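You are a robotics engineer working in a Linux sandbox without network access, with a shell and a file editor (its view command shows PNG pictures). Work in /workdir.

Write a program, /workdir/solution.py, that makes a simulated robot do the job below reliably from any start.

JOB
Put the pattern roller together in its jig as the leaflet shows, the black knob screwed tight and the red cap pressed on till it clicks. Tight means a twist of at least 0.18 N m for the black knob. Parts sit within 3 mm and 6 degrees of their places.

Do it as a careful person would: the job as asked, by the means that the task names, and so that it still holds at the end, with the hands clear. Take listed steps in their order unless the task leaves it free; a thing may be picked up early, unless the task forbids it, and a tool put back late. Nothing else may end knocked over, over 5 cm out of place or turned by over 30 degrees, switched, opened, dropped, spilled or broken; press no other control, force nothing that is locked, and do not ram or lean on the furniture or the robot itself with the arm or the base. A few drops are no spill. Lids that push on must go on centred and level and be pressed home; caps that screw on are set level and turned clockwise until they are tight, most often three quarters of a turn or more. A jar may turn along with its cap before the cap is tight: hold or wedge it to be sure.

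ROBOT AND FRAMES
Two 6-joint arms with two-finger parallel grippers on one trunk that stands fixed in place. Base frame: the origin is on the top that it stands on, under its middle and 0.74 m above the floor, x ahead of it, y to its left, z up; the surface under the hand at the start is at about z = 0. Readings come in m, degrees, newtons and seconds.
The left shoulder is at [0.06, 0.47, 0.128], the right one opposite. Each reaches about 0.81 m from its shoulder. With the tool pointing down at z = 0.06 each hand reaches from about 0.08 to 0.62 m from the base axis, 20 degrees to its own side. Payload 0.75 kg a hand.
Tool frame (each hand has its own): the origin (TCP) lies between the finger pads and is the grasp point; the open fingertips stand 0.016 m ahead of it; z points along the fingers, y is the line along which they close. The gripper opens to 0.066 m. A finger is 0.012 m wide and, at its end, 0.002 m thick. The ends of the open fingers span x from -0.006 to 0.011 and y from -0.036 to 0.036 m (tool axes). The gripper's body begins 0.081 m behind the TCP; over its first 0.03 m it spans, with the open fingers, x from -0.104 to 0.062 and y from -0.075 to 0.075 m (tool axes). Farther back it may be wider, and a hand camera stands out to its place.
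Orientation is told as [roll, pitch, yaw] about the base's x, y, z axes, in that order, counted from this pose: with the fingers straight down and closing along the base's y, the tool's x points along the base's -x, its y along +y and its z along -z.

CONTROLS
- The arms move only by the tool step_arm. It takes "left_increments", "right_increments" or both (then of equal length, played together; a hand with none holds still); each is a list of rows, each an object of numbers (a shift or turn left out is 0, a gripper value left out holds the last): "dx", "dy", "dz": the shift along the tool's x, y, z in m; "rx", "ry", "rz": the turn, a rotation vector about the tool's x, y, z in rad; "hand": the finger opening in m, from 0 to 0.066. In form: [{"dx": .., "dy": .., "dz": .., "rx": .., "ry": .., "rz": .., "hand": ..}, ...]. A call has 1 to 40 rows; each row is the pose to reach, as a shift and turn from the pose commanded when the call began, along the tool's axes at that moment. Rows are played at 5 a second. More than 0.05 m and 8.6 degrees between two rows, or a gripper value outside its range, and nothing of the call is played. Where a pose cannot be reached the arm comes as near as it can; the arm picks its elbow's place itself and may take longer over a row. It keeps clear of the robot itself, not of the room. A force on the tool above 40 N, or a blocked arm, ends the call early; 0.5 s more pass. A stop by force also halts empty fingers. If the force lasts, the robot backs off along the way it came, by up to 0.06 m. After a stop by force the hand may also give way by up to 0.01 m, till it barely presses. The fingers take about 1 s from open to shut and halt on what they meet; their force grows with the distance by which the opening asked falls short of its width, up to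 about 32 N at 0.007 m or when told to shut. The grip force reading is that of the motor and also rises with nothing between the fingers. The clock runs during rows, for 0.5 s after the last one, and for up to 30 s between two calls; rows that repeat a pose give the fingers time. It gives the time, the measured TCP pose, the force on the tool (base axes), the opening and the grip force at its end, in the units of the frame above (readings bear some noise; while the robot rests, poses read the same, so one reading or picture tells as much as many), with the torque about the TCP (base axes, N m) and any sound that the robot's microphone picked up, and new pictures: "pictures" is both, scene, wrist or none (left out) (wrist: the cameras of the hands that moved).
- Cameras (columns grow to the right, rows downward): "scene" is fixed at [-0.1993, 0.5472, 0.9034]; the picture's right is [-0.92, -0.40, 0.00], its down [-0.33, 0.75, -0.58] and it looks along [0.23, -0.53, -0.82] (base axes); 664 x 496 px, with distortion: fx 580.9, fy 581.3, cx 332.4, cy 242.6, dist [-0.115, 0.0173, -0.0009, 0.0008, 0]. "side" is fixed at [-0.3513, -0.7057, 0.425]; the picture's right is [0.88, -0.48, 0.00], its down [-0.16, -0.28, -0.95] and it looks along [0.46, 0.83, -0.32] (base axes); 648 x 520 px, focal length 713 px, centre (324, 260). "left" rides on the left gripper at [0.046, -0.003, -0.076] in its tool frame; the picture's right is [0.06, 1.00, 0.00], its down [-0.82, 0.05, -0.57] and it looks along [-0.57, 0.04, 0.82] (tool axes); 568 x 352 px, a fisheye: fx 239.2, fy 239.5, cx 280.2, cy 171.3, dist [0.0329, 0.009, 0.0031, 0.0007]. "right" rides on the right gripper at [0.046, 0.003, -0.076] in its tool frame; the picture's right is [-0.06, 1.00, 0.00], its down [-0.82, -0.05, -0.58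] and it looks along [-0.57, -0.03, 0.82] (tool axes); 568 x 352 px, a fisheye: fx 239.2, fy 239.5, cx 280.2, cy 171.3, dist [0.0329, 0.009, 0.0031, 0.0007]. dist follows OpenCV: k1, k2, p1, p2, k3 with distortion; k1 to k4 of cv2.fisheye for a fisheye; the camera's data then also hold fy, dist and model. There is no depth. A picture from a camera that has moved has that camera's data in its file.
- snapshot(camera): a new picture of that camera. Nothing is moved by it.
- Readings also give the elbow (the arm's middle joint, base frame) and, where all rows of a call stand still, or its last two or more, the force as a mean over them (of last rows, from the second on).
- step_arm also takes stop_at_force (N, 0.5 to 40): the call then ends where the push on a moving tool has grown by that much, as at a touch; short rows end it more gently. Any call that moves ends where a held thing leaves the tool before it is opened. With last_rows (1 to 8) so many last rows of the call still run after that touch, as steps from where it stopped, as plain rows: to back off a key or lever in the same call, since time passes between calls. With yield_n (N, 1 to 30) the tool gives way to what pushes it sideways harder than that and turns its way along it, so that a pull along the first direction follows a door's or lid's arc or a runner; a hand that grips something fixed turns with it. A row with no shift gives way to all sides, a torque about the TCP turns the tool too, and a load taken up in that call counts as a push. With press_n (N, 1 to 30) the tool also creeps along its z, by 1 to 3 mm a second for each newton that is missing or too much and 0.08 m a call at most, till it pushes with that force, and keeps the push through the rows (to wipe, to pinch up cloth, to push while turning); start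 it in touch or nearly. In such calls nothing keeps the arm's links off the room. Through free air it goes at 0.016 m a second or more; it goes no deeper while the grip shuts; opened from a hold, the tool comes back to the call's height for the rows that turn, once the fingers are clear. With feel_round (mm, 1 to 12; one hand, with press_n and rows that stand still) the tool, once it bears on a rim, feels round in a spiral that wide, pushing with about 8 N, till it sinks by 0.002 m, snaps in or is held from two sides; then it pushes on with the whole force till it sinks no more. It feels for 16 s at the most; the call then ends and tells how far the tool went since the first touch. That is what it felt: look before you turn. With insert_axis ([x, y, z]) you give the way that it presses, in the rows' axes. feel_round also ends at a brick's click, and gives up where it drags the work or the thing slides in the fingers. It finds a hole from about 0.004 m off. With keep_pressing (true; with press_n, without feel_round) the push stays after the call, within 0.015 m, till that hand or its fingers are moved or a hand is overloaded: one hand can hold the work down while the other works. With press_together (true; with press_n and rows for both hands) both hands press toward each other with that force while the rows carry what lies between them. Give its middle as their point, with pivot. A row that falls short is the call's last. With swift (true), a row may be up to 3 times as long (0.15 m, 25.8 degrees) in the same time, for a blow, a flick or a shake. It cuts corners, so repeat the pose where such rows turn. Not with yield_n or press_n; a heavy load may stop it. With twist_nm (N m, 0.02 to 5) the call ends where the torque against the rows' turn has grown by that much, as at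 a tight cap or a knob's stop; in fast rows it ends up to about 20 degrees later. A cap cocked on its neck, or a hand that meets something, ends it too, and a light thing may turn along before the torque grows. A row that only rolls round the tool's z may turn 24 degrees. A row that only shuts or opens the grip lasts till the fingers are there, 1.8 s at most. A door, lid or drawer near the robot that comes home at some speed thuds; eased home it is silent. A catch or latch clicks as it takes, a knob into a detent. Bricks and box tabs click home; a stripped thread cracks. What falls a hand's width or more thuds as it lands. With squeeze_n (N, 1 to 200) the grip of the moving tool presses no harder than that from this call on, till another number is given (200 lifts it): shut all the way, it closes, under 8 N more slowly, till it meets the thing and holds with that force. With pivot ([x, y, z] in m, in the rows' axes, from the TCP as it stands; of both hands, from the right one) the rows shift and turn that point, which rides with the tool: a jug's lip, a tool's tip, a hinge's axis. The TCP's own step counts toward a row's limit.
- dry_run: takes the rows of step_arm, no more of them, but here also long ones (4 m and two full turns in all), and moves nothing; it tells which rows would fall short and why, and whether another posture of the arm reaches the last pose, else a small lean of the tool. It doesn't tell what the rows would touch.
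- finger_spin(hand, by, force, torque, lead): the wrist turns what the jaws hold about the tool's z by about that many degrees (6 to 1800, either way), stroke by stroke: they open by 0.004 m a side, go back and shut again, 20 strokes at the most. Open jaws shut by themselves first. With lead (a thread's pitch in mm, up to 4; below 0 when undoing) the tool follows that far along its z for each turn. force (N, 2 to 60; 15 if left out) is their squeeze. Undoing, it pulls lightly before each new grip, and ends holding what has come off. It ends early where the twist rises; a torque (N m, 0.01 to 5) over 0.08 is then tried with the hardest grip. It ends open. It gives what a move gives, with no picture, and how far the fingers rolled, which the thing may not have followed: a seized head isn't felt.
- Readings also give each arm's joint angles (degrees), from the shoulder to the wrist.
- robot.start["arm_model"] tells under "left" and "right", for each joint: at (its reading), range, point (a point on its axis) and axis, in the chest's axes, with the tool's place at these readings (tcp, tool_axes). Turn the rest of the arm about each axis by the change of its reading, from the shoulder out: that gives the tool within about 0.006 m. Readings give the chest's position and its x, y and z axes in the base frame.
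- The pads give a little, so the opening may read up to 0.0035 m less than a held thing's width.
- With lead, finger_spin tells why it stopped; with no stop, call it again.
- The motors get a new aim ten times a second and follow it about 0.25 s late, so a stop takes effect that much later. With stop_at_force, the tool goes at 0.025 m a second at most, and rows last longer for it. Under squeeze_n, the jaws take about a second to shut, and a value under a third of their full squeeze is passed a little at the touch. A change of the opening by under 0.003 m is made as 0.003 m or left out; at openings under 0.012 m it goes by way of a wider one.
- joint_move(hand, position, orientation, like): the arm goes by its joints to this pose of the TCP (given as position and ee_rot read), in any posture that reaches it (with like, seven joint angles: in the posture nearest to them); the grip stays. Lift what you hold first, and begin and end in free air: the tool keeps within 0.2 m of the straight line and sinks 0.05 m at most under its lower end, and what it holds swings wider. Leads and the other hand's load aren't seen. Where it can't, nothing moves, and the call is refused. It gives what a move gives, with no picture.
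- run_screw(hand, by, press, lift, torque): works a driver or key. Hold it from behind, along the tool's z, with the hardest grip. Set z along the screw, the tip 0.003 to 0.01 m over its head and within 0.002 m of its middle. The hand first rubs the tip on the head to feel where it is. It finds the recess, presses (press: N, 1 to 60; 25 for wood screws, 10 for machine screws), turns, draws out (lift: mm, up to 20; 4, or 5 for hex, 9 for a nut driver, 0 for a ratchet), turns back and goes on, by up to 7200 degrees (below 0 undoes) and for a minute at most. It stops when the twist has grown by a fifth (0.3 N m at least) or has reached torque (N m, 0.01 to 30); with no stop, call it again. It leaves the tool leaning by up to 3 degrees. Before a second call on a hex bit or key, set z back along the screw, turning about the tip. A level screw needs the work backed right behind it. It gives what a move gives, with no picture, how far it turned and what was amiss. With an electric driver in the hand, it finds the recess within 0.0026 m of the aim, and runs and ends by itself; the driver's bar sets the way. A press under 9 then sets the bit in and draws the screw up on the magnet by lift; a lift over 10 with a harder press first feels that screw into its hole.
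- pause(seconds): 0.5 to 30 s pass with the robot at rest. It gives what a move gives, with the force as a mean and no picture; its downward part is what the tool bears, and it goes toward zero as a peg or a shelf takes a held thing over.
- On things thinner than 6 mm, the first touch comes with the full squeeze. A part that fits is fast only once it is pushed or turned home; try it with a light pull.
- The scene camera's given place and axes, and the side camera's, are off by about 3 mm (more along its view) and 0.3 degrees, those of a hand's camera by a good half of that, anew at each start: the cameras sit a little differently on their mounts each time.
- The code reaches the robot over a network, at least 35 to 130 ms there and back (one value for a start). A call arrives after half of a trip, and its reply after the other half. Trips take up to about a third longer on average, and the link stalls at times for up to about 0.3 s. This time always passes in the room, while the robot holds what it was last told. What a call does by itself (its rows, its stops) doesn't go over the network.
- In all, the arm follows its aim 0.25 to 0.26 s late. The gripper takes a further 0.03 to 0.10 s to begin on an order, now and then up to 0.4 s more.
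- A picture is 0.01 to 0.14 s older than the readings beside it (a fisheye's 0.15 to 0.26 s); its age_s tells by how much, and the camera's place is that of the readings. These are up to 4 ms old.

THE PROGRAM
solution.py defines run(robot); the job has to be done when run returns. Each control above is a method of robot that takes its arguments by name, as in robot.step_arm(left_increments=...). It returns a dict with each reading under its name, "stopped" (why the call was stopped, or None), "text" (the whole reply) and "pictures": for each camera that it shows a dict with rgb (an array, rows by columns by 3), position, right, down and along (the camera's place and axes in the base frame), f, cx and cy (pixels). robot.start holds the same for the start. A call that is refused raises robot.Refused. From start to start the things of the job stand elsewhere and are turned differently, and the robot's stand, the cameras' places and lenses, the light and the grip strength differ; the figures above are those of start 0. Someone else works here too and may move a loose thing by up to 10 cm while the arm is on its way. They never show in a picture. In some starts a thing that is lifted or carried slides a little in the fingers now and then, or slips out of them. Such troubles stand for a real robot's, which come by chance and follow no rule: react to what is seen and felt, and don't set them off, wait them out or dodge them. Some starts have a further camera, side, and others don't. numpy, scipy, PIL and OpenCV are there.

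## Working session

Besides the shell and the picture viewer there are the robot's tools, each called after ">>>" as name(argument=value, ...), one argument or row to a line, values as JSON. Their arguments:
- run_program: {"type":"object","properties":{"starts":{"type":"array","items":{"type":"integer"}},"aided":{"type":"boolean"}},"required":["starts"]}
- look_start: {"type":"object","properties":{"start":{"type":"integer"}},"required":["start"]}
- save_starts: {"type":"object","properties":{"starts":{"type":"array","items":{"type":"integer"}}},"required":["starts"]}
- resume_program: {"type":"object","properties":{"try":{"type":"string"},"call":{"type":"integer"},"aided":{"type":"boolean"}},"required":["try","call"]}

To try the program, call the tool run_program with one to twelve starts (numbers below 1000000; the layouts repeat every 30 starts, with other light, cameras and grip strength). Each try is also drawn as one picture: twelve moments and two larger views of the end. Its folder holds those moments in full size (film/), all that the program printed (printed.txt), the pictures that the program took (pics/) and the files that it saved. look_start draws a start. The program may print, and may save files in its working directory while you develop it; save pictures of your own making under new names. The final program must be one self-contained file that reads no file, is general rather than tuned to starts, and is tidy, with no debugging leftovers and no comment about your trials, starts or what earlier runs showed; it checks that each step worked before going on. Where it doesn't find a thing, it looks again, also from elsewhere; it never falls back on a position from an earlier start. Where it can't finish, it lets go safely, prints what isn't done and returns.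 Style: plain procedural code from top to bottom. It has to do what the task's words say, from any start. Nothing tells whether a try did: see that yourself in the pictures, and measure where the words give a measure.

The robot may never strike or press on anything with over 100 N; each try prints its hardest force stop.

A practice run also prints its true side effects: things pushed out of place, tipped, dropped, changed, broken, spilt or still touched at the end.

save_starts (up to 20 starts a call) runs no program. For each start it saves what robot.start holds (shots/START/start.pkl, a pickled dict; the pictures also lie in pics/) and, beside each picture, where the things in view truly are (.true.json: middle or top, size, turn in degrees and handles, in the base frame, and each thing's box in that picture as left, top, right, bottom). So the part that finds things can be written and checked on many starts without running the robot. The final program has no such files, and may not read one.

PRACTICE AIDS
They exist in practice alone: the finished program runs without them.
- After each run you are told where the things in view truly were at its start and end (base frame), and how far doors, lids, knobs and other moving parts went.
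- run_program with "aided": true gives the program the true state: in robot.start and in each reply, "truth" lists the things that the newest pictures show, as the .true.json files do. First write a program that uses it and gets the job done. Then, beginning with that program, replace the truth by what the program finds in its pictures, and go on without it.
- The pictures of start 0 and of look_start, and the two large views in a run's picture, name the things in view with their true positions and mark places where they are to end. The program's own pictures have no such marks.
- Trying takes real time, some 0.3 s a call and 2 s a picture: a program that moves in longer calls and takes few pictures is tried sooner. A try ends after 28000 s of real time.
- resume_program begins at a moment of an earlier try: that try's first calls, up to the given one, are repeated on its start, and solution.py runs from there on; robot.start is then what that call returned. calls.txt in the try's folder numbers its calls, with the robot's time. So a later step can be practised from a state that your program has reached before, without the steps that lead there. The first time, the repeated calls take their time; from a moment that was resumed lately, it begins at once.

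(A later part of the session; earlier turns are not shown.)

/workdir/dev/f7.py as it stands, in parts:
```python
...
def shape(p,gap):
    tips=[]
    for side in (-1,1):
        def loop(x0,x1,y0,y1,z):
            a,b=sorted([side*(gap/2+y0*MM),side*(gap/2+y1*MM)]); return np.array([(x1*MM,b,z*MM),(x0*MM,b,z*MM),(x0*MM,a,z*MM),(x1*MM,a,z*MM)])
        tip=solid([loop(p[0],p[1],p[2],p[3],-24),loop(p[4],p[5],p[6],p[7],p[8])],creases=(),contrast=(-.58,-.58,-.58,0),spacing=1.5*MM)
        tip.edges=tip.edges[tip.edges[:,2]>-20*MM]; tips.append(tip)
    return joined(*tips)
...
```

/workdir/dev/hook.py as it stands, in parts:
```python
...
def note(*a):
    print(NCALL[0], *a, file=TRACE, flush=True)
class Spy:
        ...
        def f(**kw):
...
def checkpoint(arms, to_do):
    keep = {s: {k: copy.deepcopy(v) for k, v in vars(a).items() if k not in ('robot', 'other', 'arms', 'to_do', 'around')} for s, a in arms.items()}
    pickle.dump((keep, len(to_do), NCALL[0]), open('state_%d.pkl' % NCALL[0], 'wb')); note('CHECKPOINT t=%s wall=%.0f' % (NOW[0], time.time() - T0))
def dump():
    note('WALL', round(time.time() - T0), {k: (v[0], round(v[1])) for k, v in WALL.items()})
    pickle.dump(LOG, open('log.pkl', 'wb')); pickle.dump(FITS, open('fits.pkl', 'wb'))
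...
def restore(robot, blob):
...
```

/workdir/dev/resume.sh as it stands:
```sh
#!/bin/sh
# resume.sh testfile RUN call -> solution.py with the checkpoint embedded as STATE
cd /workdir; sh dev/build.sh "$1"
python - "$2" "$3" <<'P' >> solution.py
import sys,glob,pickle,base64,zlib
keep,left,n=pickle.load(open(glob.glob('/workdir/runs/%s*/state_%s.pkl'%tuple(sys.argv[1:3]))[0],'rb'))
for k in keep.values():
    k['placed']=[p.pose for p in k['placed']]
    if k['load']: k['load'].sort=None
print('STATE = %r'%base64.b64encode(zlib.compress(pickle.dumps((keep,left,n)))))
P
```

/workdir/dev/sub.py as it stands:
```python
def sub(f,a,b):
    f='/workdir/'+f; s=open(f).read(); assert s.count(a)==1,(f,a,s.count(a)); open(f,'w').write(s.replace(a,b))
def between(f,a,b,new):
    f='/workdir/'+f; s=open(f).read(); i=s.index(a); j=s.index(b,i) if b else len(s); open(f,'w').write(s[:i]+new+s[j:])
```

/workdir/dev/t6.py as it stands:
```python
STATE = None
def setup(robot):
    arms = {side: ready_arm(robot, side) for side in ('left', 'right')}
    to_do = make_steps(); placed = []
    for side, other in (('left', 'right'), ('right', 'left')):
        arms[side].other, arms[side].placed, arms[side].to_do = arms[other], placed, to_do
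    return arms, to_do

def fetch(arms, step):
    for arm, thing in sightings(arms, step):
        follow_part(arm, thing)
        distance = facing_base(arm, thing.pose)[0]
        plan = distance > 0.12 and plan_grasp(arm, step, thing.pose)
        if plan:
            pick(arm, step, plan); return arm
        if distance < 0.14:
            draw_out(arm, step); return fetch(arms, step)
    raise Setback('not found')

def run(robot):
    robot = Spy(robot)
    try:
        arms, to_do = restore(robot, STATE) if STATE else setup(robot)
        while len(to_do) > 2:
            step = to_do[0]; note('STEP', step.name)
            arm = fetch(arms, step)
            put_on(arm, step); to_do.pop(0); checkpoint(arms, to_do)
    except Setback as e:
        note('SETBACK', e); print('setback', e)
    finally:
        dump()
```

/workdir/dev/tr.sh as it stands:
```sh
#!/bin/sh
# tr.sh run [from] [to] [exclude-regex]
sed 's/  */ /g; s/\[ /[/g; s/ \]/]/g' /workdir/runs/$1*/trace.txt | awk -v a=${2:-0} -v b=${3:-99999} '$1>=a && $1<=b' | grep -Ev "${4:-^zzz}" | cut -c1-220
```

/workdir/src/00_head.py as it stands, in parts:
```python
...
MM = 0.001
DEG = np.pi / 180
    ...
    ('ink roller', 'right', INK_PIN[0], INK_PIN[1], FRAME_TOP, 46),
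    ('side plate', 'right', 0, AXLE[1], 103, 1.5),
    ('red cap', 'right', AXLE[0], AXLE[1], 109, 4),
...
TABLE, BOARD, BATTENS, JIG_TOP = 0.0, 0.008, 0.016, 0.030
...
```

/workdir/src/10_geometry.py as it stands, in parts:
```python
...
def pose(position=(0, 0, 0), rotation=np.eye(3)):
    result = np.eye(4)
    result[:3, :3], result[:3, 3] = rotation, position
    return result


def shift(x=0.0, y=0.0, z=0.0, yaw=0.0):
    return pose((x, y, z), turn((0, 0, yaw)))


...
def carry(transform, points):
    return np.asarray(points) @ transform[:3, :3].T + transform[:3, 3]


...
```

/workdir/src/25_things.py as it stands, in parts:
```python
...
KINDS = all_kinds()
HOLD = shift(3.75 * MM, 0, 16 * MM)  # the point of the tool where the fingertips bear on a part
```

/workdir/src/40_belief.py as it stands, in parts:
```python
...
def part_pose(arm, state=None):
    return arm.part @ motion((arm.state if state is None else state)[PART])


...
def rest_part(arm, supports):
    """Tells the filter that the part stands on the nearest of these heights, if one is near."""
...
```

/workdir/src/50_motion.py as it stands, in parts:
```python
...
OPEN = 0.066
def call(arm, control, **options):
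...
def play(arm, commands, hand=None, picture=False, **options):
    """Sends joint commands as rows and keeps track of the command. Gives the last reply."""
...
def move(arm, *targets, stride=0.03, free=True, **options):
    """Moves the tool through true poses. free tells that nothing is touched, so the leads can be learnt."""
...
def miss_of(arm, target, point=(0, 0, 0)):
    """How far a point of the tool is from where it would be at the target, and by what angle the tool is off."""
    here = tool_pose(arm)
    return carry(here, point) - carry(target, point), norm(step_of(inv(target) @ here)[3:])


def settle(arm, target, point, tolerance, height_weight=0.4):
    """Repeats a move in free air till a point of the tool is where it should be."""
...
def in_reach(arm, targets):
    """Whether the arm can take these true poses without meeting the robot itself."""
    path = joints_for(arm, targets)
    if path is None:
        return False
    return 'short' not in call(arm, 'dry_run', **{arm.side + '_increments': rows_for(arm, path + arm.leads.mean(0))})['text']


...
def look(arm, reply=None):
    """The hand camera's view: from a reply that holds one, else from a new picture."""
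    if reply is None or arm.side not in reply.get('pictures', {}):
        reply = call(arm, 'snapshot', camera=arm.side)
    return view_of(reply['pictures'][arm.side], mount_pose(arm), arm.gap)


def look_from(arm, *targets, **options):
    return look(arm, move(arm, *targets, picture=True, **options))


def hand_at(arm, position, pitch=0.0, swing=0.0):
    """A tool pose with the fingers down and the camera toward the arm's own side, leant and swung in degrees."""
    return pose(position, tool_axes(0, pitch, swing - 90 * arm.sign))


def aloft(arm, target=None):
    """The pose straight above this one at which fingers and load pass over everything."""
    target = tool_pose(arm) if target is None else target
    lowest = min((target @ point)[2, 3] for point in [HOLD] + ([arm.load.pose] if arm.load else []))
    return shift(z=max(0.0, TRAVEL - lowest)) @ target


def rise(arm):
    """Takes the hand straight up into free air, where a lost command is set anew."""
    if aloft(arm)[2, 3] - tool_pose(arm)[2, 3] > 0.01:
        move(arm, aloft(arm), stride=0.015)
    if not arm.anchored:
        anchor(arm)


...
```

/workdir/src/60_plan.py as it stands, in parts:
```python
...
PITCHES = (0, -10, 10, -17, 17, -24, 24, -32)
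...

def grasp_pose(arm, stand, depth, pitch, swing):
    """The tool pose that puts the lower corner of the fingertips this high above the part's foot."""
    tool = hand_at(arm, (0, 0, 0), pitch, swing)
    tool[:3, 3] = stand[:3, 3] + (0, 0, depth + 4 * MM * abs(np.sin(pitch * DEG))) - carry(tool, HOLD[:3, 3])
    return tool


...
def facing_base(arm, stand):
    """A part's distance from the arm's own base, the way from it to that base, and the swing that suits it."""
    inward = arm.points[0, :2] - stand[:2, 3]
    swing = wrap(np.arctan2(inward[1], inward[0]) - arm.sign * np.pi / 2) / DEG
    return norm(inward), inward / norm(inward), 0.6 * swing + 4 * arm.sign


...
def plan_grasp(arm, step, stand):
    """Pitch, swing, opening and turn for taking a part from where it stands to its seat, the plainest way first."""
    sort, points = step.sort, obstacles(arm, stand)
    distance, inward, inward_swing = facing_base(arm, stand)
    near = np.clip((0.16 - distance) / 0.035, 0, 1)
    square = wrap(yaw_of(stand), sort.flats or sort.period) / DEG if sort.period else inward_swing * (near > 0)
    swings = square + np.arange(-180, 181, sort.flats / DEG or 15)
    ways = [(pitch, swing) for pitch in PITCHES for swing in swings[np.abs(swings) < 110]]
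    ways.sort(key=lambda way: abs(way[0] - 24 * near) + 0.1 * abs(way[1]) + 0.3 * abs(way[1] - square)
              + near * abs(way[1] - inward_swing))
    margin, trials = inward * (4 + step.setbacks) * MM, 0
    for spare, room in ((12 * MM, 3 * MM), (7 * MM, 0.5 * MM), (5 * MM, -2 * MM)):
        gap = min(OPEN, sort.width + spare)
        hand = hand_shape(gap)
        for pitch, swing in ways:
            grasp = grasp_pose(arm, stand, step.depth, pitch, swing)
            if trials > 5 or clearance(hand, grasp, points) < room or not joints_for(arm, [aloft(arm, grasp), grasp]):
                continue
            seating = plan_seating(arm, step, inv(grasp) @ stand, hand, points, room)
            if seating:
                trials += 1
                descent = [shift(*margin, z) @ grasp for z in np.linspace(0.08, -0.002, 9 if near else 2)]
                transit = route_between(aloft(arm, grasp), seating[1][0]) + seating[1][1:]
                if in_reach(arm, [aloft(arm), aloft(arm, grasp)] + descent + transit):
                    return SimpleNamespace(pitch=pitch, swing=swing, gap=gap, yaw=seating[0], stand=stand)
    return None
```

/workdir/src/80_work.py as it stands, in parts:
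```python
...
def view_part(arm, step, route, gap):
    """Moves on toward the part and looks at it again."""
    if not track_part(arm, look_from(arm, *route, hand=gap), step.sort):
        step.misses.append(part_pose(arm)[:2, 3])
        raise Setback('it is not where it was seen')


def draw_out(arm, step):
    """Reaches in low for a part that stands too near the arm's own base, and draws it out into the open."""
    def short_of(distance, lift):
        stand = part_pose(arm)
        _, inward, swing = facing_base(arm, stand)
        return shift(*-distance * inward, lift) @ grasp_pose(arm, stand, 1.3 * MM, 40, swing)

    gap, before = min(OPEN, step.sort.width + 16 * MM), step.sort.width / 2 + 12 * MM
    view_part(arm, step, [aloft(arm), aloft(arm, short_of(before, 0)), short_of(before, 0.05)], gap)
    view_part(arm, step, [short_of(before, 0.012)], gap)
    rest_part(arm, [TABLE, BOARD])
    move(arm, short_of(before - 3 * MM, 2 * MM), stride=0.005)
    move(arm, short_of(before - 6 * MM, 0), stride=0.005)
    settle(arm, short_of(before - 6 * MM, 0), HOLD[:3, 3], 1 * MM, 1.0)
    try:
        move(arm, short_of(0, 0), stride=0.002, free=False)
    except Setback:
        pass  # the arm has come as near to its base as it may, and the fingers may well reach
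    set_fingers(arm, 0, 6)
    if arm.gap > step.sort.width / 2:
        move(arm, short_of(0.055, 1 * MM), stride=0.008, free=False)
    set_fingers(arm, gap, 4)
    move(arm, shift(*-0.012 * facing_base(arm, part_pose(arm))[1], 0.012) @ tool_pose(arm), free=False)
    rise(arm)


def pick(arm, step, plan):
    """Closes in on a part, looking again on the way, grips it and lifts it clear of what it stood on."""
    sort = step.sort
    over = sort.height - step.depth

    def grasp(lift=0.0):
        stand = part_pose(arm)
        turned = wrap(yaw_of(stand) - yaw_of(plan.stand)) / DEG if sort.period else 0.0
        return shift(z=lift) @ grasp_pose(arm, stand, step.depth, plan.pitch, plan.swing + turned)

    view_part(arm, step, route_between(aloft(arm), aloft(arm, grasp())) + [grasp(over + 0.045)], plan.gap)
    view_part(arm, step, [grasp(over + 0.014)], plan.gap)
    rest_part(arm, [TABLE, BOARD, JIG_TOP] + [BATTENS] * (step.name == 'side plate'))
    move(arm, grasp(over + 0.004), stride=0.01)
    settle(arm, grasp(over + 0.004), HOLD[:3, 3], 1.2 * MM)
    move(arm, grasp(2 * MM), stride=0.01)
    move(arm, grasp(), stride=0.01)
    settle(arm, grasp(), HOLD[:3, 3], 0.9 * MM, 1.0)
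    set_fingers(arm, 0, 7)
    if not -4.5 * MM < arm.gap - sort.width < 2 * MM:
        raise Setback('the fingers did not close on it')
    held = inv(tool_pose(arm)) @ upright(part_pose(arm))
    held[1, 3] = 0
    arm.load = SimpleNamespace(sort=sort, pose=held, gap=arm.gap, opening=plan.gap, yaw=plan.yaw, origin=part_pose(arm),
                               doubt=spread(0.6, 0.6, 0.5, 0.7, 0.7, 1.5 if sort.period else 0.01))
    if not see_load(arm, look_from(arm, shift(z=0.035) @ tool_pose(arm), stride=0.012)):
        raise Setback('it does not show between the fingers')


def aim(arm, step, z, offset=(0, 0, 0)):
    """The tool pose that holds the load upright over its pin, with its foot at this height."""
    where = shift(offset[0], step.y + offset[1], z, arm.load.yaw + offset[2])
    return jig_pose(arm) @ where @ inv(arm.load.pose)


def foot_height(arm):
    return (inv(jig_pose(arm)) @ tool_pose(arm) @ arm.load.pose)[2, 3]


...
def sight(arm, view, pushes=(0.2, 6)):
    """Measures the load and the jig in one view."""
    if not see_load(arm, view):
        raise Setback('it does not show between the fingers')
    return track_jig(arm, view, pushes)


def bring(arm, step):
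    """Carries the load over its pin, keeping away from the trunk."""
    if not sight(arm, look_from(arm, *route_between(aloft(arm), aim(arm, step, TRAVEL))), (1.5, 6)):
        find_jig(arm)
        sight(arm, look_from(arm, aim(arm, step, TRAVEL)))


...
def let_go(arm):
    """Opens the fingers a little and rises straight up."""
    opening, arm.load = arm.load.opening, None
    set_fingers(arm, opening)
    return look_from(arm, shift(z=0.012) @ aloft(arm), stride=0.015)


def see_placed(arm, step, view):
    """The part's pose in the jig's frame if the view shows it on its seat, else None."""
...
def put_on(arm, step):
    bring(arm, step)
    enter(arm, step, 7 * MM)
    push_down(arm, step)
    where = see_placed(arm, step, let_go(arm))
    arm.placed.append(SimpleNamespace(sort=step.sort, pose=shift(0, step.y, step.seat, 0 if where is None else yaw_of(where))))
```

```bash
cd /workdir && sh dev/tr.sh 017 | cut -c1-200 | head -70
```

```text
188 mv l F [100. 280. 180.] miss [0.1 -1.1 2.7] 0.9 F [1.6, -4.9, 0.8] 
188 survey [('collar', [80, 361, 5], 0.89)]
189 mv l F [86.3 324. 68.9] miss [0.4 -0.8 0.7] 0.2 F [0.1, -1.0, 2.4] 
189 part True 0.92/101 [79.3 361.5 4.1 0. -0. 0.]
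190 mv l F [85.1 328.9 33.8] miss [0.3 1.2 0.1] 0.2 F [-0.7, -0.4, 2.8] 
190 part True 0.94/103 [79.4 361. 5.7 0. -0. 0.]
191 mv l F [82.3 344.8 34.6] miss [0.2 0.1 0.1] 0.2 F [0.8, -3.8, -1.9] 
193 mv l c [82.3 344.8 30.6] miss [0.4 -0.6 0.1] 0.2 F [0.2, -1.3, 2.4] 
194 mv l c [82.3 344.8 28.9] miss [0.4 -0.3 0.4] 0.1 F [0.8, 0.2, 5.5] 
195 mv l c [82.3 344.8 25.9] miss [0.4 -0.2 3.] 0.2 F [1.2, -3.0, 16.2] 
196 mv l c [87.5 315.2 25.9] miss [-1.1 2.9 3.] 1.4 F [-1.5, 7.6, 12.9] 
197 mv l c [87.5 315.2 41.6] miss [1. -0.5 -1.6] 0.3 F [-0.6, -0.4, -4.1] 
198 mv l F [88.5 314.7 154.8] miss [0.1 -1.4 -1.4] 0.3 F [0.1, 0.0, -3.4] 
199 mv l F [100. 280. 180.] miss [-0.5 1.1 3.] 0.5 F [0.1, -0.7, -1.9] 
199 survey [('collar', [83, 334, 4], 0.92)]
199 DRAG 0.003 3 [4.1 -26.2 -3.5]
200 mv l F [90.1 296.8 68.1] miss [0.4 1.2 -1.8] 0.3 F [-0.4, -0.1, 0.9] 
200 part True 0.94/103 [83.8 333.6 8.5 0.1 0. 0.]
201 mv l F [89.5 301. 38.3] miss [1.5 -0.3 0.3] 0.4 F [0.7, -1.1, 2.2] 
201 part True 0.97/107 [83.7 333.4 8.5 0.2 0. 0.]
202 mv l F [86.3 318.5 34.7] miss [-0.1 -0.7 -0.3] 0.5 F [1.4, -3.3, -2.5] 
204 mv l c [86.3 318.5 30.7] miss [-2. -0.2 -0.] 0.1 F [-1.1, -1.1, 3.3] 
205 mv l c [86.3 318.5 29.] miss [-2. 0.1 0.8] 0.2 F [-1.3, 0.1, 4.8] 
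206 mv l c [86.3 318.5 27.] miss [-1.9 0.2 2.4] 0.3 F [-1.9, -2.1, 18.1] 
207 mv l c [91.5 288.9 27.] miss [-2.1 3.7 2.3] 1.4 F [-2.8, 6.6, 10.0] 
208 mv l c [91.5 288.9 41.7] miss [-1. 0.9 -1.1] 0.3 F [-0.7, 0.5, -4.1] 
209 mv l F [90.5 289.8 154.8] miss [0.1 1.8 -1.] 0.2 F [-0.7, -0.7, -3.6] 
210 mv l F [100. 280. 180.] miss [-1.1 -0.5 0.5] 0.3 F [-0.2, -4.1, 0.6] 
210 survey [('collar', [88, 308, 3], 0.99)]
210 DRAG 0.002 2 [4.5 -25.6 -4.5]
211 mv l F [94.8 270.2 67.2] miss [-0.8 -1.4 7.] 1.3 F [-0.9, 11.4, 24.4] 
211 part True 1.00/110 [88.5 307.1 7.2 0.1 0. 0.]
212 TEXT step_arm stopped in row 3 (left hand): the force on the tool passed its limit at 47 N (the readings are from after the stop); the commanded pose is now the measured one ['stops so far: 1, the
212 SETBACK stopped in row 3 (left hand): the force on the tool passed its limit at 47 N (the readings are from after the stop); the commanded pose is now the measured one
213 TEXT step_arm None ['stops so far: 1, the hardest at 47 N']
213 mv l F [95.2 268.4 155.2] miss [0.1 -3.5 -1.] 0.5 F [0.2, -0.5, -2.5] 
214 TEXT joint_move None ['stops so far: 1, the hardest at 47 N']
215 mv l F [100. 280. 180.] miss [-0. -1.2 -2.] 0.4 F [-0.5, -5.2, 0.9] 
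215 survey [('collar', [88, 307, 3], 0.99)]
216 TEXT step_arm stopped in row 16 (left hand): the force on the tool passed its limit at 48 N (the readings are from after the stop); the commanded pose is now the measured one ['stops so far: 2, th
216 SETBACK stopped in row 16 (left hand): the force on the tool passed its limit at 48 N (the readings are from after the stop); the commanded pose is now the measured one
217 TEXT step_arm None ['stops so far: 2, the hardest at 48 N']
217 mv l F [95.1 268.9 155.] miss [0.5 -2.2 1.4] 0.4 F [-0.4, -0.3, -3.4] 
218 TEXT joint_move None ['stops so far: 2, the hardest at 48 N']
219 mv l F [100. 280. 180.] miss [-0.2 -0.5 -0.3] 0.3 F [0.0, -3.9, 1.7] 
219 survey [('collar', [89, 307, 4], 0.99)]
220 TEXT step_arm stopped in row 16 (left hand): the force on the tool passed its limit at 45 N (the readings are from after the stop); the commanded pose is now the measured one ['stops so far: 3, th
220 SETBACK stopped in row 16 (left hand): the force on the tool passed its limit at 45 N (the readings are from after the stop); the commanded pose is now the measured one
221 TEXT step_arm None ['stops so far: 3, the hardest at 48 N']
221 mv l F [95.5 269.3 154.9] miss [0. -0.9 3.1] 0.7 F [-0.3, -0.9, -3.3] 
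222 TEXT joint_move None ['stops so far: 3, the hardest at 48 N']
223 mv l F [100. 280. 180.] miss [1.3 0.6 -0.1] 0.2 F [0.7, -4.7, 1.1] 
223 survey [('collar', [89, 307, 4], 0.99)]
224 TEXT step_arm stopped in row 16 (left hand): the force on the tool passed its limit at 47 N (the readings are from after the stop); the commanded pose is now the measured one ['stops so far: 4, th
224 SETBACK stopped in row 16 (left hand): the force on the tool passed its limit at 47 N (the readings are from after the stop); the commanded pose is now the measured one
225 TEXT step_arm None ['stops so far: 4, the hardest at 48 N']
225 mv l F [95.3 269.3 154.9] miss [0.1 -0.8 2.5] 0.8 F [-0.2, -1.4, -2.6] 
226 TEXT joint_move None ['stops so far: 4, the hardest at 48 N']
227 mv l F [100. 280. 180.] miss [0.3 0.4 0.7] 0.3 F [0.1, -3.9, 2.2] 
227 survey [('collar', [88, 307, 4], 0.99)]
228 TEXT step_arm stopped in row 16 (left hand): the force on the tool passed its limit at 47 N (the readings are from after the stop); the commanded pose is now the measured one ['stops so far: 5, th
228 SETBACK stopped in row 16 (left hand): the force on the tool passed its limit at 47 N (the readings are from after the stop); the commanded pose is now the measured one
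229 TEXT step_arm None ['stops so far: 5, the hardest at 48 N']
229 mv l F [93.8 269. 154.9] miss [0. -0.7 2.5] 0.5 F [-0.7, 0.8, -3.6] 
230 TEXT joint_move None ['stops so far: 5, the hardest at 48 N']
231 mv l F [100. 280. 180.] miss [-0.5 -0.3 -0.6] 0.4 F [0.2, -4.7, 0.9] 
231 survey [('collar', [89, 307, 4], 0.99)]
232 TEXT step_arm stopped in row 16 (left hand): the force on the tool passed its limit at 45 N (the readings are from after the stop); the commanded pose is now the measured one ['stops so far: 6, th
232 SETBACK stopped in row 16 (left hand): the force on the tool passed its limit at 45 N (the readings are from after the stop); the commanded pose is now the measured one
233 TEXT step_arm None ['stops so far: 6, the hardest at 48 N']
```

```bash
cd /workdir && cat > /tmp/e1.py <<'E'
exec(open('/workdir/dev/sub.py').read())
between('src/80_work.py','def draw_out(','def pick(','''def draw_out(arm, step):
    """Sets the shut fingers on a flat part that stands too near the arm's own base, and draws it out into the open."""
    def on_top(back, lift, pitch=24):
        stand = part_pose(arm)
        _, inward, swing = facing_base(arm, stand)
        tool = hand_at(arm, (0, 0, 0), pitch, swing)
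        tool[:3, 3] = stand[:3, 3] + (*-back * inward, step.sort.height + lift) - carry(tool, CORNER)
        return tool

    radius = step.sort.width / 2
    before, gap = radius + 11 * MM, min(OPEN, 2 * radius + 16 * MM)
    view_part(arm, step, [aloft(arm), aloft(arm, on_top(before, 0)), on_top(before, 0.04)], gap)
    view_part(arm, step, [on_top(before, 0.009)], gap)
    rest_part(arm, [TABLE, BOARD])
    for pitch, back in ((24, 0.55 * radius), (32, 0.6 * radius), (40, 0.65 * radius), (40, 0.8 * radius)):
        if in_reach(arm, [on_top(back - 1.5 * MM, lift, pitch) for lift in (5 * MM, -3 * MM)]):
            break
    move(arm, on_top(before - 4 * MM, 6 * MM, pitch), on_top(back, 4 * MM, pitch), stride=0.005, hand=0)
    settle(arm, on_top(back, 4 * MM, pitch), CORNER, 1.2 * MM)
    for lift in np.arange(1, -5, -1) * MM:
        move(arm, on_top(back, lift, pitch), stride=0.003, free=False)
        if miss_of(arm, on_top(back, lift, pitch), CORNER)[0][2] > 1.5 * MM:
            break
    back += max(0.02, 0.15 - facing_base(arm, part_pose(arm))[0])
    move(arm, on_top(back, lift, min(pitch, 30)), stride=0.005, free=False)
    move(arm, on_top(back, 0.015), stride=0.008, free=False)
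    rise(arm)


''')
sub('src/25_things.py','''HOLD = shift(3.75 * MM, 0, 16 * MM)  # the point of the tool where the fingertips bear on a part
''','''HOLD = shift(3.75 * MM, 0, 16 * MM)  # the point of the tool where the fingertips bear on a part
CORNER = np.array([-1.2, 0, 16.2]) * MM  # the corner of the fingertips that is lowest when they lean toward the camera's side
''')
E
python /tmp/e1.py
cat > /tmp/e2.py <<'E'
exec(open('/workdir/dev/sub.py').read())
sub('dev/t6.py','''            arm = fetch(arms, step)
''','''            for attempt in range(3):
                try: arm = fetch(arms, step); break
                except Setback as e:
                    note('SETBACK', e)
                    if any(a.load for a in arms.values()) or attempt == 2: raise
                    for a in arms.values(): rise(a)
''')
E
python /tmp/e2.py; sh dev/resume.sh dev/t6.py 015_start0 187
```

```text
(no output)
```

>>> resume_program(
  try="015_start0",
  call=187,
)

```text
start 0: the program ran to its end; ended at 574 s after 117 calls; force stops 0; side effects: none; picture: runs/018_start0/film.png
truly, at the start (base frame, m): blue wave ring middle [0.139, 0.207, 0.015], turned -95.0 degrees; orange diamond ring middle [0.051, 0.3, 0.015], turned -83.0 degrees; teal bubble ring middle [0.146, 0.292, 0.015], turned -71.0 degrees; red zigzag ring middle [0.044, 0.215, 0.015], turned -59.0 degrees; brass collar middle [0.079, 0.359, 0.012], turned 85.0 degrees; brass collar middle [0.129, 0.355, 0.012], turned 85.0 degrees; square core middle [0.145, -0.128, 0.036], turned -92.0 degrees; ink roller middle [0.143, -0.193, 0.044], turned -92.0 degrees; wooden grip middle [0.141, -0.258, 0.044], turned -92.0 degrees; side plate middle [0.019, -0.189, 0.019], turned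 -92.0 degrees; black knob middle [0.082, -0.231, 0.017], turned 88.0 degrees; red axle cap middle [0.084, -0.151, 0.016], turned 88.0 degrees; pattern roller leaflet middle [0.406, 0.001, 0.133], turned -92.0 degrees; roller frame middle [0.125, 0.03, 0.072], turned -90.0 degrees; roller jig middle [0.125, 0.03, 0.015], turned -90.0 degrees; teal t-shirt middle [0.509, 0.553, 0.03], its own corners (two of the hem, then the upper outer ends) [[0.543, 0.542, 0.002], [0.534, 0.484, 0.002], [0.553, 0.521, 0.023], [0.474, 0.553, 0.002]], the middle of its top edge [0.476, 0.49, 0.003], 21% lying open
truly, at the end (base frame, m): blue wave ring middle [0.125, 0.086, 0.045], turned -90.0 degrees; orange diamond ring middle [0.125, 0.087, 0.059], turned -90.0 degrees; teal bubble ring middle [0.126, 0.086, 0.073], turned -90.0 degrees; red zigzag ring middle [0.126, 0.087, 0.087], turned -90.0 degrees; brass collar middle [0.126, 0.087, 0.098], turned 76.0 degrees; square core middle [0.126, 0.086, 0.066], turned -90.0 degrees; ink roller middle [0.125, 0.047, 0.067], turned -92.0 degrees; wooden grip middle [0.126, -0.028, 0.067], turned -91.0 degrees; side plate middle [0.021, -0.193, 0.019], turned -91.0 degrees; black knob middle [0.083, -0.232, 0.017], turned 88.0 degrees; red axle cap middle [0.085, -0.152, 0.016], turned 88.0 degrees; roller parts board middle [0.082, -0.192, 0.011], turned -92.0 degrees; ring board middle [0.094, 0.274, 0.004], turned -95.0 degrees; roller frame middle [0.125, 0.03, 0.072], turned -90.0 degrees; roller jig middle [0.125, 0.03, 0.015], turned -90.0 degrees; large blue pan middle [0.197, -0.432, 0.008], turned -88.0 degrees
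setback stopped in row 9 (right hand): the held thing left the tool; the commanded pose is now the measured one
```

```bash
cd /workdir && sh dev/tr.sh 018 0 999 'mv r F|mv l F' | cut -c1-200; sh dev/tr.sh 018 292 999
```

```text
187 STEP collar
188 survey [('collar', [80, 361, 5], 0.83)]
189 part True 1.00/110 [79.2 361. 4.5 0.1 -0. 0.]
190 part True 0.89/98 [79.3 361. 5.8 -0. -0. 0.]
191 dry every row is in reach
193 mv l c [81.5 348.5 32.2] miss [-0.2 -1.1 -0.5] 0.4 F [-0.9, -0.5, 3.4] 
194 mv l c [81.5 348.5 31.2] miss [-0.2 -1. 0.2] 0.3 F [-0.4, -0.8, 5.3] 
195 mv l c [81.5 348.5 30.2] miss [-0.3 -1. 1.] 0.2 F [-0.9, 0.0, 12.2] 
196 mv l c [81.5 348.5 29.2] miss [-0.2 -1. 1.8] 0.2 F [0.8, 0.1, 18.2] 
197 mv l c [88.3 310.3 29.2] miss [-0.2 -1.4 0.4] 0.2 F [-1.1, 3.8, 1.4] 
198 mv l c [88.3 310.3 46.2] miss [-0. -1. -0.1] 0.2 F [-0.5, -0.7, -3.7] 
200 survey [('collar', [80, 358, 6], 0.79)]
201 part True 0.95/104 [79.4 357.4 5.4 0. -0. 0.]
202 part True 0.90/99 [79.5 357.9 6.3 -0.1 -0. 0.]
203 dry every row is in reach
205 mv l c [81.6 345.8 32.2] miss [0.2 0.7 -0.] 0.2 F [0.1, -0.5, 2.6] 
206 mv l c [81.6 345.8 31.2] miss [0.1 0.6 0.1] 0.2 F [-0.2, 0.1, 9.1] 
207 mv l c [81.6 345.8 30.2] miss [-0. 0.6 0.8] 0.2 F [1.1, -1.3, 15.0] 
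208 mv l c [81.6 345.8 29.2] miss [-0. 0.6 1.7] 0.3 F [-1.4, 1.5, 18.4] 
209 mv l c [87.8 310.2 29.2] miss [-0.1 3.6 1.7] 1.0 F [-0.5, 7.7, 10.0] 
210 mv l c [87.8 310.2 46.2] miss [-0.4 0.7 0.1] 0.3 F [1.2, 0.1, -4.6] 
212 survey [('collar', [85, 325, 5], 0.97)]
213 dry every row is in reach
213 plan {'pitch': 10.0, 'swing': 9.954, 'gap': 0.036, 'yaw': -0.173}
214 part True 0.92/101 [85.3 325.7 6.6 -0.1 -0. 0.]
215 part True 0.73/80 [85.6 325.8 6.8 -0.1 -0. 0.]
220 load True ['0.59/44', '0.71/56'] [-3. -0.1 5.9] up [13.9 1.8] yaw 100.4 gap 0.0228
221 load True ['0.70/55', '0.83/62'] [-2.9 -0.1 5.6] up [14.2 2.] yaw 100.4 gap 0.0228
221 jig True 0.99/200 [124.5 31. -0.3 0.1 0.1 0.1]
222 load True ['0.76/59', '0.89/67'] [-2.7 -0.1 5.2] up [13.9 1.5] yaw 100.3 gap 0.0228
222 jig True 0.97/201 [124.7 30.9 -0.3 0.1 0.1 0.1]
226 mv l c [124.4 81.6 138.] miss [0.5 -0. 1.1] 0.1 F [0.4, -3.1, 0.8] foot [0.5 57. 119.1 0.1 0. -0.1]
227 mv l c [124.4 81.6 135.] miss [-0.1 -0.6 -1.2] 0.2 F [1.1, 0.7, 2.7] foot [-0.2 56.4 113.8 0. 0.2 -0.]
228 mv l c [124.4 81.6 132.] miss [0.2 -0.5 0.4] 0.2 F [0.8, -0.7, 0.2] foot [0.1 56.5 112.4 0. 0.1 -0.1]
229 mv l c [124.4 81.6 124.5] miss [0.1 -0.7 -0.4] 0.2 F [0.5, -1.1, 2.0] foot [0. 56.3 104. 0. 0.1 -0.1]
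230 mv l c [124.4 81.6 116.5] miss [0.1 -1. -0.4] 0.3 F [-0.8, 0.8, 2.6] foot [0. 56. 96. 0.1 0.2 -0.2]
231 mv l c [124.4 81.6 114.] miss [0.3 -0.9 1.8] 0.3 F [-0.1, -1.2, -0.5] foot [0.3 56.1 95.7 0.1 0.1 -0.2]
232 mv l c [124.4 81.6 111.7] miss [0.2 -0.7 1.6] 0.3 F [1.0, -0.9, 1.2] foot [0.2 56.3 93.3 0. 0.1 -0.2]
234 jig True 0.98/253 [124.8 30.8 -0.3 0.1 0.1 0.1]
234 PLACED collar True 0.95/82 [0.7 57.1 94.8 -0.2 -0.1 0.]
234 CHECKPOINT t=446.1 wall=109
234 STEP grip
236 survey [('knob', [82, -237, 9], 0.97), ('red cap', [83, -157, 6], 0.95), ('grip', [143, -263, 8], 0.95), ('ink roller', [144, -198, 6], 0.94), ('side plate', [19, -196, 15], 0.77), ('side plate', 
237 dry every row is in reach
237 plan {'pitch': 0.0, 'swing': 0.0, 'gap': 0.04, 'yaw': -0.021}
238 part True 0.92/164 [142.3 -262.2 8.6 -0.1 -0.1 0.]
239 part True 0.94/168 [142.2 -262.2 8.7 -0.1 -0.1 0.]
245 load True ['0.85/105', '0.83/104'] [-1.9 0.3 47.8] up [0.3 -0.3] yaw -89.7 gap 0.0258
246 load True ['0.76/94', '0.81/100'] [-2.2 0.4 47.5] up [0.7 -0.5] yaw -89.7 gap 0.0258
246 jig True 0.95/126 [121.9 25.9 -0.4 0. 0. 1.2]
247 load True ['0.63/80', '0.65/80'] [-2.2 0.4 47.6] up [0.8 -0.5] yaw -89.7 gap 0.0258
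247 jig True 0.98/123 [122.2 25.9 -0.4 0. 0. 1.2]
249 mv r c [123.3 -29.8 180.] miss [-0.6 0.6 -1.3] 0.3 F [0.0, 5.5, 0.7] foot [-0.8 -57.3 115.6 0.1 0.1 0.3]
250 mv r c [123.3 -29.8 177.] miss [-0. 0.3 -0.9] 0.3 F [0.6, 5.2, 1.5] foot [-0.1 -57.6 113.1 0.1 0. 0.2]
251 mv r c [123.3 -29.8 174.] miss [0.1 0.6 -0.8] 0.4 F [-0.8, 0.5, 2.0] foot [0.2 -57.2 110.1 0.2 -0.1 0.3]
252 mv r c [123.3 -29.8 165.2] miss [-0. 0.6 -1.7] 0.3 F [-1.4, 1.1, 2.0] foot [0.1 -57.3 100.4 0.1 -0. 0.3]
253 mv r c [123.3 -29.8 157.2] miss [0. 0.3 -1.] 0.4 F [-1.3, 0.8, 2.6] foot [0.1 -57.4 93.1 0.2 -0. 0.3]
254 mv r c [123.3 -29.8 149.2] miss [0.2 0.9 -0.9] 0.3 F [-1.2, 0.7, 2.3] foot [0.2 -57.1 85.2 0. -0. 0.3]
255 mv r c [123.3 -29.8 141.2] miss [0.1 0.4 -0.7] 0.4 F [-0.9, 1.7, 2.5] foot [0.1 -57.4 77.4 0.2 0. 0.3]
256 mv r c [123.3 -29.8 133.2] miss [0.2 0.5 -1.9] 0.4 F [-1.7, 1.8, 3.0] foot [0.2 -57.3 68.2 0.2 0. 0.3]
257 mv r c [123.3 -29.8 125.2] miss [-0.2 0.4 -1.3] 0.3 F [0.2, 0.8, 1.8] foot [-0.2 -57.4 60.8 0.2 -0. 0.3]
258 mv r c [123.3 -29.8 117.2] miss [-0. 0. -1.] 0.4 F [0.7, 1.1, 2.3] foot [-0. -57.6 53.1 0.3 0. 0.2]
259 mv r c [123.3 -29.8 109.2] miss [-0.5 0.5 -1.7] 0.5 F [-0.2, -2.7, 1.5] foot [-0.3 -57.6 44.4 -0.1 -0.1 0.4]
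260 mv r c [123.3 -29.8 101.2] miss [-0. 0.1 -1.4] 0.3 F [-1.4, -1.8, 1.1] foot [-0.4 -57.9 36.7 0.1 0.3 -0.]
261 mv r c [123.3 -29.8 93.9] miss [-0.1 0.1 2.1] 0.3 F [0.8, 1.6, 11.8] foot [-0.4 -57.8 33. 0.2 0.2 0.1]
262 mv r c [123.3 -29.8 90.5] miss [-0.3 0.4 5.5] 0.3 F [-0.3, 0.2, 13.8] foot [-0.3 -57.3 32.9 0.3 0. 0.1]
264 jig True 0.83/237 [121.8 25.9 -0.5 0. 0. 1.1]
264 PLACED grip True 0.96/132 [0.5 -57.5 31.3 -0. -0.2 0.]
264 CHECKPOINT t=499.2 wall=194
264 STEP ink roller
265 survey [('knob', [83, -238, 9], 0.98), ('red cap', [85, -157, 6], 0.93), ('ink roller', [145, -199, 7], 0.9), ('side plate', [20, -196, 16], 0.74)]
266 dry every row is in reach
266 plan {'pitch': -10.0, 'swing': 0.0, 'gap': 0.038, 'yaw': -0.02}
267 part True 0.98/175 [144.7 -198.4 7.3 0. -0.1 0.]
268 part True 0.96/171 [145. -198.5 7.7 0. -0.1 0.]
273 load True ['0.84/110', '0.85/111'] [6. 0.1 45.5] up [-9.3 -0.3] yaw -89.8 gap 0.0239
274 load True ['0.62/82', '0.85/114'] [6.4 -0. 48.6] up [-9.6 -0.1] yaw -90.2 gap 0.0239
274 jig True 0.92/119 [124.4 26.2 -0.5 0. 0.1 1.]
275 load True ['0.86/114', '0.85/113'] [6.5 -0. 48.5] up [-9.6 -0.1] yaw -90.6 gap 0.0239
275 jig True 0.93/96 [124.6 26. -0.5 0. 0.1 1.2]
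278 mv r c [124.3 42.1 173.] miss [0.2 -0.1 1.2] 0.1 F [2.6, 9.2, 2.1] foot [0.1 17. 109.3 0.1 0.1 0.1]
279 mv r c [124.3 42.1 170.] miss [-0. 0.3 2.1] 0.3 F [0.5, 2.2, 3.2] foot [-0.1 17.6 107.3 0.3 0.1 0.1]
280 mv r c [124.3 42.1 167.] miss [0. 0.5 0.9] 0.4 F [1.6, 3.2, 2.2] foot [-0. 18. 103.1 0.4 0. 0.1]
281 mv r c [124.3 42.1 164.4] miss [-0.1 0.6 1.7] 0.4 F [-0.2, 2.0, 2.9] foot [-0.2 18.1 101.3 0.4 0. 0.]
282 mv r c [124.3 42.1 158.1] miss [-0.4 0.4 2.6] 0.4 F [1.2, 0.9, 2.6] foot [-0.4 17.8 95.9 0.4 0.1 0.]
283 mv r c [124.3 42.1 150.1] miss [-0.1 0.6 3.4] 0.3 F [0.6, 1.3, 2.3] foot [-0.1 17.9 88.7 0.3 0.1 0.1]
284 mv r c [124.3 42.1 142.1] miss [-0.1 0.7 2.1] 0.2 F [-0.7, 0.2, 2.6] foot [-0.1 18. 79.4 0.2 -0. 0.]
285 mv r c [124.3 42.1 134.1] miss [-0.4 1.1 1.9] 0.3 F [-0.8, 0.0, 2.0] foot [-0.4 18.4 71.2 0.3 -0. -0.]
286 mv r c [124.2 42.1 126.1] miss [-0.4 1. 1.9] 0.1 F [-1.1, -0.4, 2.2] foot [-0.4 18. 63.2 0. 0. 0.1]
287 mv r c [124.2 42.1 118.1] miss [-0.1 0.9 2.5] 0.2 F [-0.5, 0.3, 2.8] foot [-0.1 18.1 55.8 0.1 0. 0.]
288 mv r c [124.2 42.1 110.1] miss [-0.1 1.1 2.8] 0.1 F [-0.4, 0.1, 2.5] foot [-0.2 18.1 48.1 0.1 0.1 -0.]
289 mv r c [124.2 42.1 102.1] miss [-0.3 0.9 2.1] 0.2 F [-0.5, 1.7, 2.7] foot [-0.4 18.1 39.4 0.2 0.1 0.1]
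290 mv r c [124.2 42.1 94.1] miss [-0.3 0.9 2.5] 0.2 F [-1.6, -0.1, 2.0] foot [-0.4 18.1 31.8 0.2 0.1 0.1]
291 mv r c [124.2 42.2 91.8] miss [-0.2 1.2 3.6] 0.3 F [-0.5, -0.1, 6.8] foot [-0.3 18.5 30.5 0.3 0.1 0.1]
293 jig True 0.73/111 [124.9 25.2 -0.5 0. 0.1 1.2]
293 PLACED ink roller True 0.93/144 [0.2 18.2 31.1 0.2 -0.5 -0.]
293 CHECKPOINT t=551.2 wall=278
293 STEP side plate
294 survey [('red cap', [87, -156, 7], 0.95), ('knob', [86, -236, 10], 0.93), ('side plate', [22, -196, 15], 0.81)]
295 dry every row is in reach
295 plan {'pitch': 0.0, 'swing': -0.478, 'gap': 0.048, 'yaw': 0.0}
296 part True 1.00/178 [22. -195.5 15.2 -0. 0. -0.7]
297 part True 1.00/169 [21.9 -195.4 14.9 -0. 0. -0.8]
303 load True ['0.97/145', '0.97/145'] [-0.5 -0.1 1.8] up [0.1 -0.1] yaw -89.9 gap 0.0352
304 TEXT step_arm stopped in row 9 (right hand): the held thing left the tool; the commanded pose is now the measured one ['heard: thud', 'stopped in row 9 (right hand): the held thing left the tool; 
304 SETBACK stopped in row 9 (right hand): the held thing left the tool; the commanded pose is now the measured one
304 WALL 303 {'step_armP': (32, 110), 'dry_run': (6, 5), 'step_arm': (79, 173)}
293 mv r F [124.2 42.9 173.4] miss [0.5 -1.3 -1.1] 0.2 F [-0.5, 0.5, -2.2] 
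293 jig True 0.73/111 [124.9 25.2 -0.5 0. 0.1 1.2]
293 PLACED ink roller True 0.93/144 [0.2 18.2 31.1 0.2 -0.5 -0.]
293 CHECKPOINT t=551.2 wall=278
293 STEP side plate
294 mv r F [110. -180. 180.] miss [0.4 1. 2.9] 0.9 F [0.5, 5.7, 1.1] 
294 survey [('red cap', [87, -156, 7], 0.95), ('knob', [86, -236, 10], 0.93), ('side plate', [22, -196, 15], 0.81)]
295 dry every row is in reach
295 plan {'pitch': 0.0, 'swing': -0.478, 'gap': 0.048, 'yaw': 0.0}
296 mv r F [22.3 -191.9 81.8] miss [0.3 1.3 1.3] 0.4 F [0.1, 0.2, 1.8] 
296 part True 1.00/178 [22. -195.5 15.2 -0. 0. -0.7]
297 mv r F [22.1 -191.8 51.2] miss [0.4 0.7 0.] 0.2 F [0.5, -0.3, 2.4] 
297 part True 1.00/169 [21.9 -195.4 14.9 -0. 0. -0.8]
298 mv r F [22. -191.8 41.9] miss [-0.2 0.2 0.1] 0.1 F [-0.6, 0.0, 2.7] 
299 mv r F [22. -191.8 35.4] miss [-0.3 -1.2 -1.3] 0.3 F [0.4, -1.7, 1.0] 
300 mv r F [22. -191.8 33.4] miss [0.4 -0.9 -0.6] 0.4 F [1.3, -1.5, 0.8] 
301 mv r F [22. -191.8 33.4] miss [0.3 -0.2 -0.6] 0.2 F [-0.5, 2.6, -3.4] 
303 mv r F [22.2 -191.4 68.] miss [0.1 0.4 0.4] 0.3 F [0.5, 1.2, -3.7] 
303 load True ['0.97/145', '0.97/145'] [-0.5 -0.1 1.8] up [0.1 -0.1] yaw -89.9 gap 0.0352
304 TEXT step_arm stopped in row 9 (right hand): the held thing left the tool; the commanded pose is now the measured one ['heard: thud', 'stopped in row 9 (right hand): the held thing left the tool; the commanded pose i
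304 SETBACK stopped in row 9 (right hand): the held thing left the tool; the commanded pose is now the measured one
304 WALL 303 {'step_armP': (32, 110), 'dry_run': (6, 5), 'step_arm': (79, 173)}
```

```bash
cd /workdir && python dev/ov.py 018 2 1.2 297:side 303:side; ls runs/018*/film; python - <<'E'
import cv2,glob,numpy as np
a=cv2.imread('/workdir/dev/a.png'); f=cv2.imread('/workdir/runs/018_start0/film.png'); print(f.shape)
b=f[-f.shape[0]*45//100:]; b=cv2.resize(b,(a.shape[1],int(b.shape[0]*a.shape[1]/b.shape[1])))
cv2.imwrite('/workdir/dev/a.png',np.vstack([a,b]))
E
```

```text
00_352s.png
01_372s.png
02_391s.png
03_413s.png
04_436s.png
05_459s.png
06_459s.png
07_484s.png
08_511s.png
09_538s.png
10_567s.png
11_574s.png
(1000, 1280, 3)
```

View /workdir/dev/a.png

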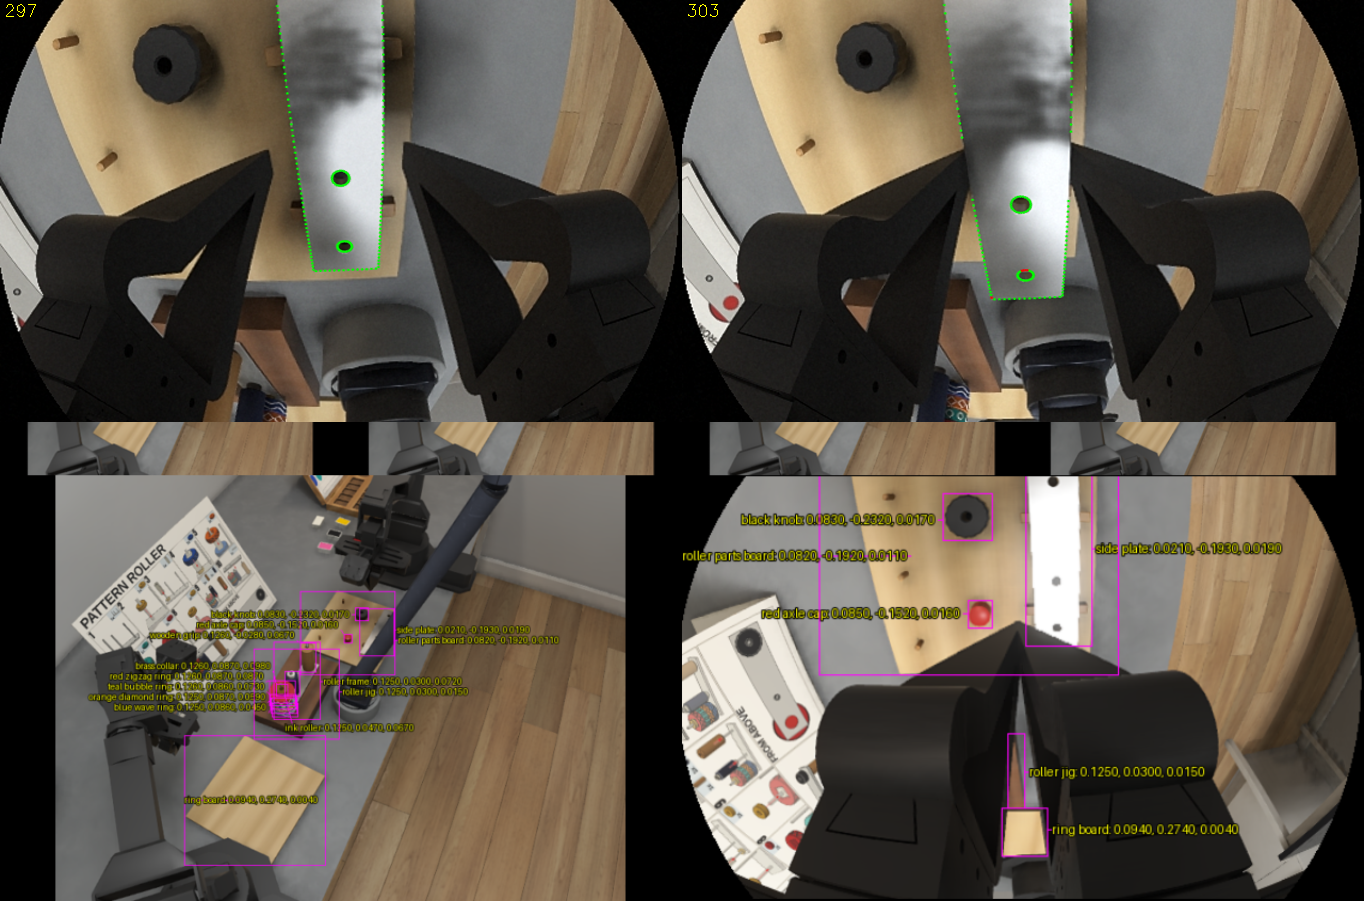

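```bash
cd /workdir && cat > /tmp/e1.py <<'E'
exec(open('/workdir/dev/sub.py').read())
sub('src/80_work.py',"((24, 0.55 * radius), (32, 0.6 * radius), (40, 0.65 * radius), (40, 0.8 * radius))","((28, 0.35 * radius), (38, 0.35 * radius), (40, 0.55 * radius), (40, 0.75 * radius))")
sub('src/00_head.py',"AXLE[1], 103, 1.5)","AXLE[1], 103, -4)")
s=open('/workdir/src/00_head.py').read().replace(", 4.5),",", 3.3),"); open('/workdir/src/00_head.py','w').write(s)
sub('src/60_plan.py','''def grasp_pose(arm, stand, depth, pitch, swing):
    """The tool pose that puts the lower corner of the fingertips this high above the part's foot."""
    tool = hand_at(arm, (0, 0, 0), pitch, swing)
    tool[:3, 3] = stand[:3, 3] + (0, 0, depth + 4 * MM * abs(np.sin(pitch * DEG))) - carry(tool, HOLD[:3, 3])
    return tool''','''def grasp_pose(arm, step, stand, pitch, swing):
    """The tool pose that puts the lower corner of the fingertips at the step's height above the part's foot."""
    depth = step.depth if abs(stand[2, 3] - BATTENS) < 3.5 * MM else max(step.depth, 2 * MM)
    point = (0, 0, HOLD[2, 3]) if step.name == 'knob' else HOLD[:3, 3]  # the knob has to lie on the wrist's axis
    tool = hand_at(arm, (0, 0, 0), pitch, swing)
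    tool[:3, 3] = stand[:3, 3] + (0, 0, depth + 4 * MM * abs(np.sin(pitch * DEG))) - carry(tool, point)
    return tool''')
sub('src/60_plan.py',"grasp_pose(arm, stand, step.depth, pitch, swing)","grasp_pose(arm, step, stand, pitch, swing)")
sub('src/80_work.py',"grasp_pose(arm, stand, step.depth, plan.pitch, plan.swing + turned)","grasp_pose(arm, step, stand, plan.pitch, plan.swing + turned)")
sub('src/60_plan.py',"for pitch in PITCHES for swing","for pitch in (PITCHES[:1] if step.name == 'knob' else PITCHES) for swing")
E
python /tmp/e1.py
cat > dev/t8.py <<'E'
def probe(arm, step, down, stride):
    bring(arm, step)
    sight(arm, look_from(arm, aim(arm, step, step.entry + 9 * MM), stride=0.012), (0.5, 6))
    start = aim(arm, step, step.entry + 2.5 * MM)
    move(arm, start, stride=0.005); settle(arm, start, arm.load.pose[:3, 3], 0.55 * MM)
    for z in np.arange(step.entry, down, -stride):
        r = move(arm, aim(arm, step, z), stride=0.005, free=False)
        if foot_height(arm) - z > (0.014 if step.name == 'red cap' else 0.0035): break
def run(robot):
    robot = Spy(robot)
    try:
        arms, to_do = restore(robot, STATE)
        step = to_do[0]; arm = fetch(arms, step); put_on(arm, step); to_do.pop(0); checkpoint(arms, to_do)
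        step = to_do[0]; arm = fetch(arms, step); checkpoint(arms, to_do)
        probe(arm, step, 0.092, 0.0015)
        sight(arm, look(arm, play(arm, [arm.command] * 2, picture=True)))
        move(arm, aim(arm, step, foot_height(arm)), free=False)
        see_placed(arm, step, let_go(arm))
        arm.placed.append(SimpleNamespace(sort=step.sort, pose=shift(0, step.y, step.seat)))
        to_do.pop(0); checkpoint(arms, to_do)
        step = to_do[0]; arm = fetch(arms, step); checkpoint(arms, to_do)
        probe(arm, step, 0.105, 0.0015); checkpoint(arms, to_do)
        for i in range(3):
            r = call(arm, 'finger_spin', hand='right', by=720, force=15, torque=0.28, lead=1.0)
            note('SPIN', r['text'], foot_height(arm))
            call(arm, 'snapshot', camera='right'); call(arm, 'snapshot', camera='scene')
    except Setback as e:
        note('SETBACK', e); print('setback', e)
    finally:
        dump()
E
sed -n '1,/^def run/p' dev/t6.py | head -n -1 > dev/common.py; cat dev/common.py dev/t8.py > /tmp/t.py; sh dev/resume.sh /tmp/t.py 018 293
```

```text
(no output)
```

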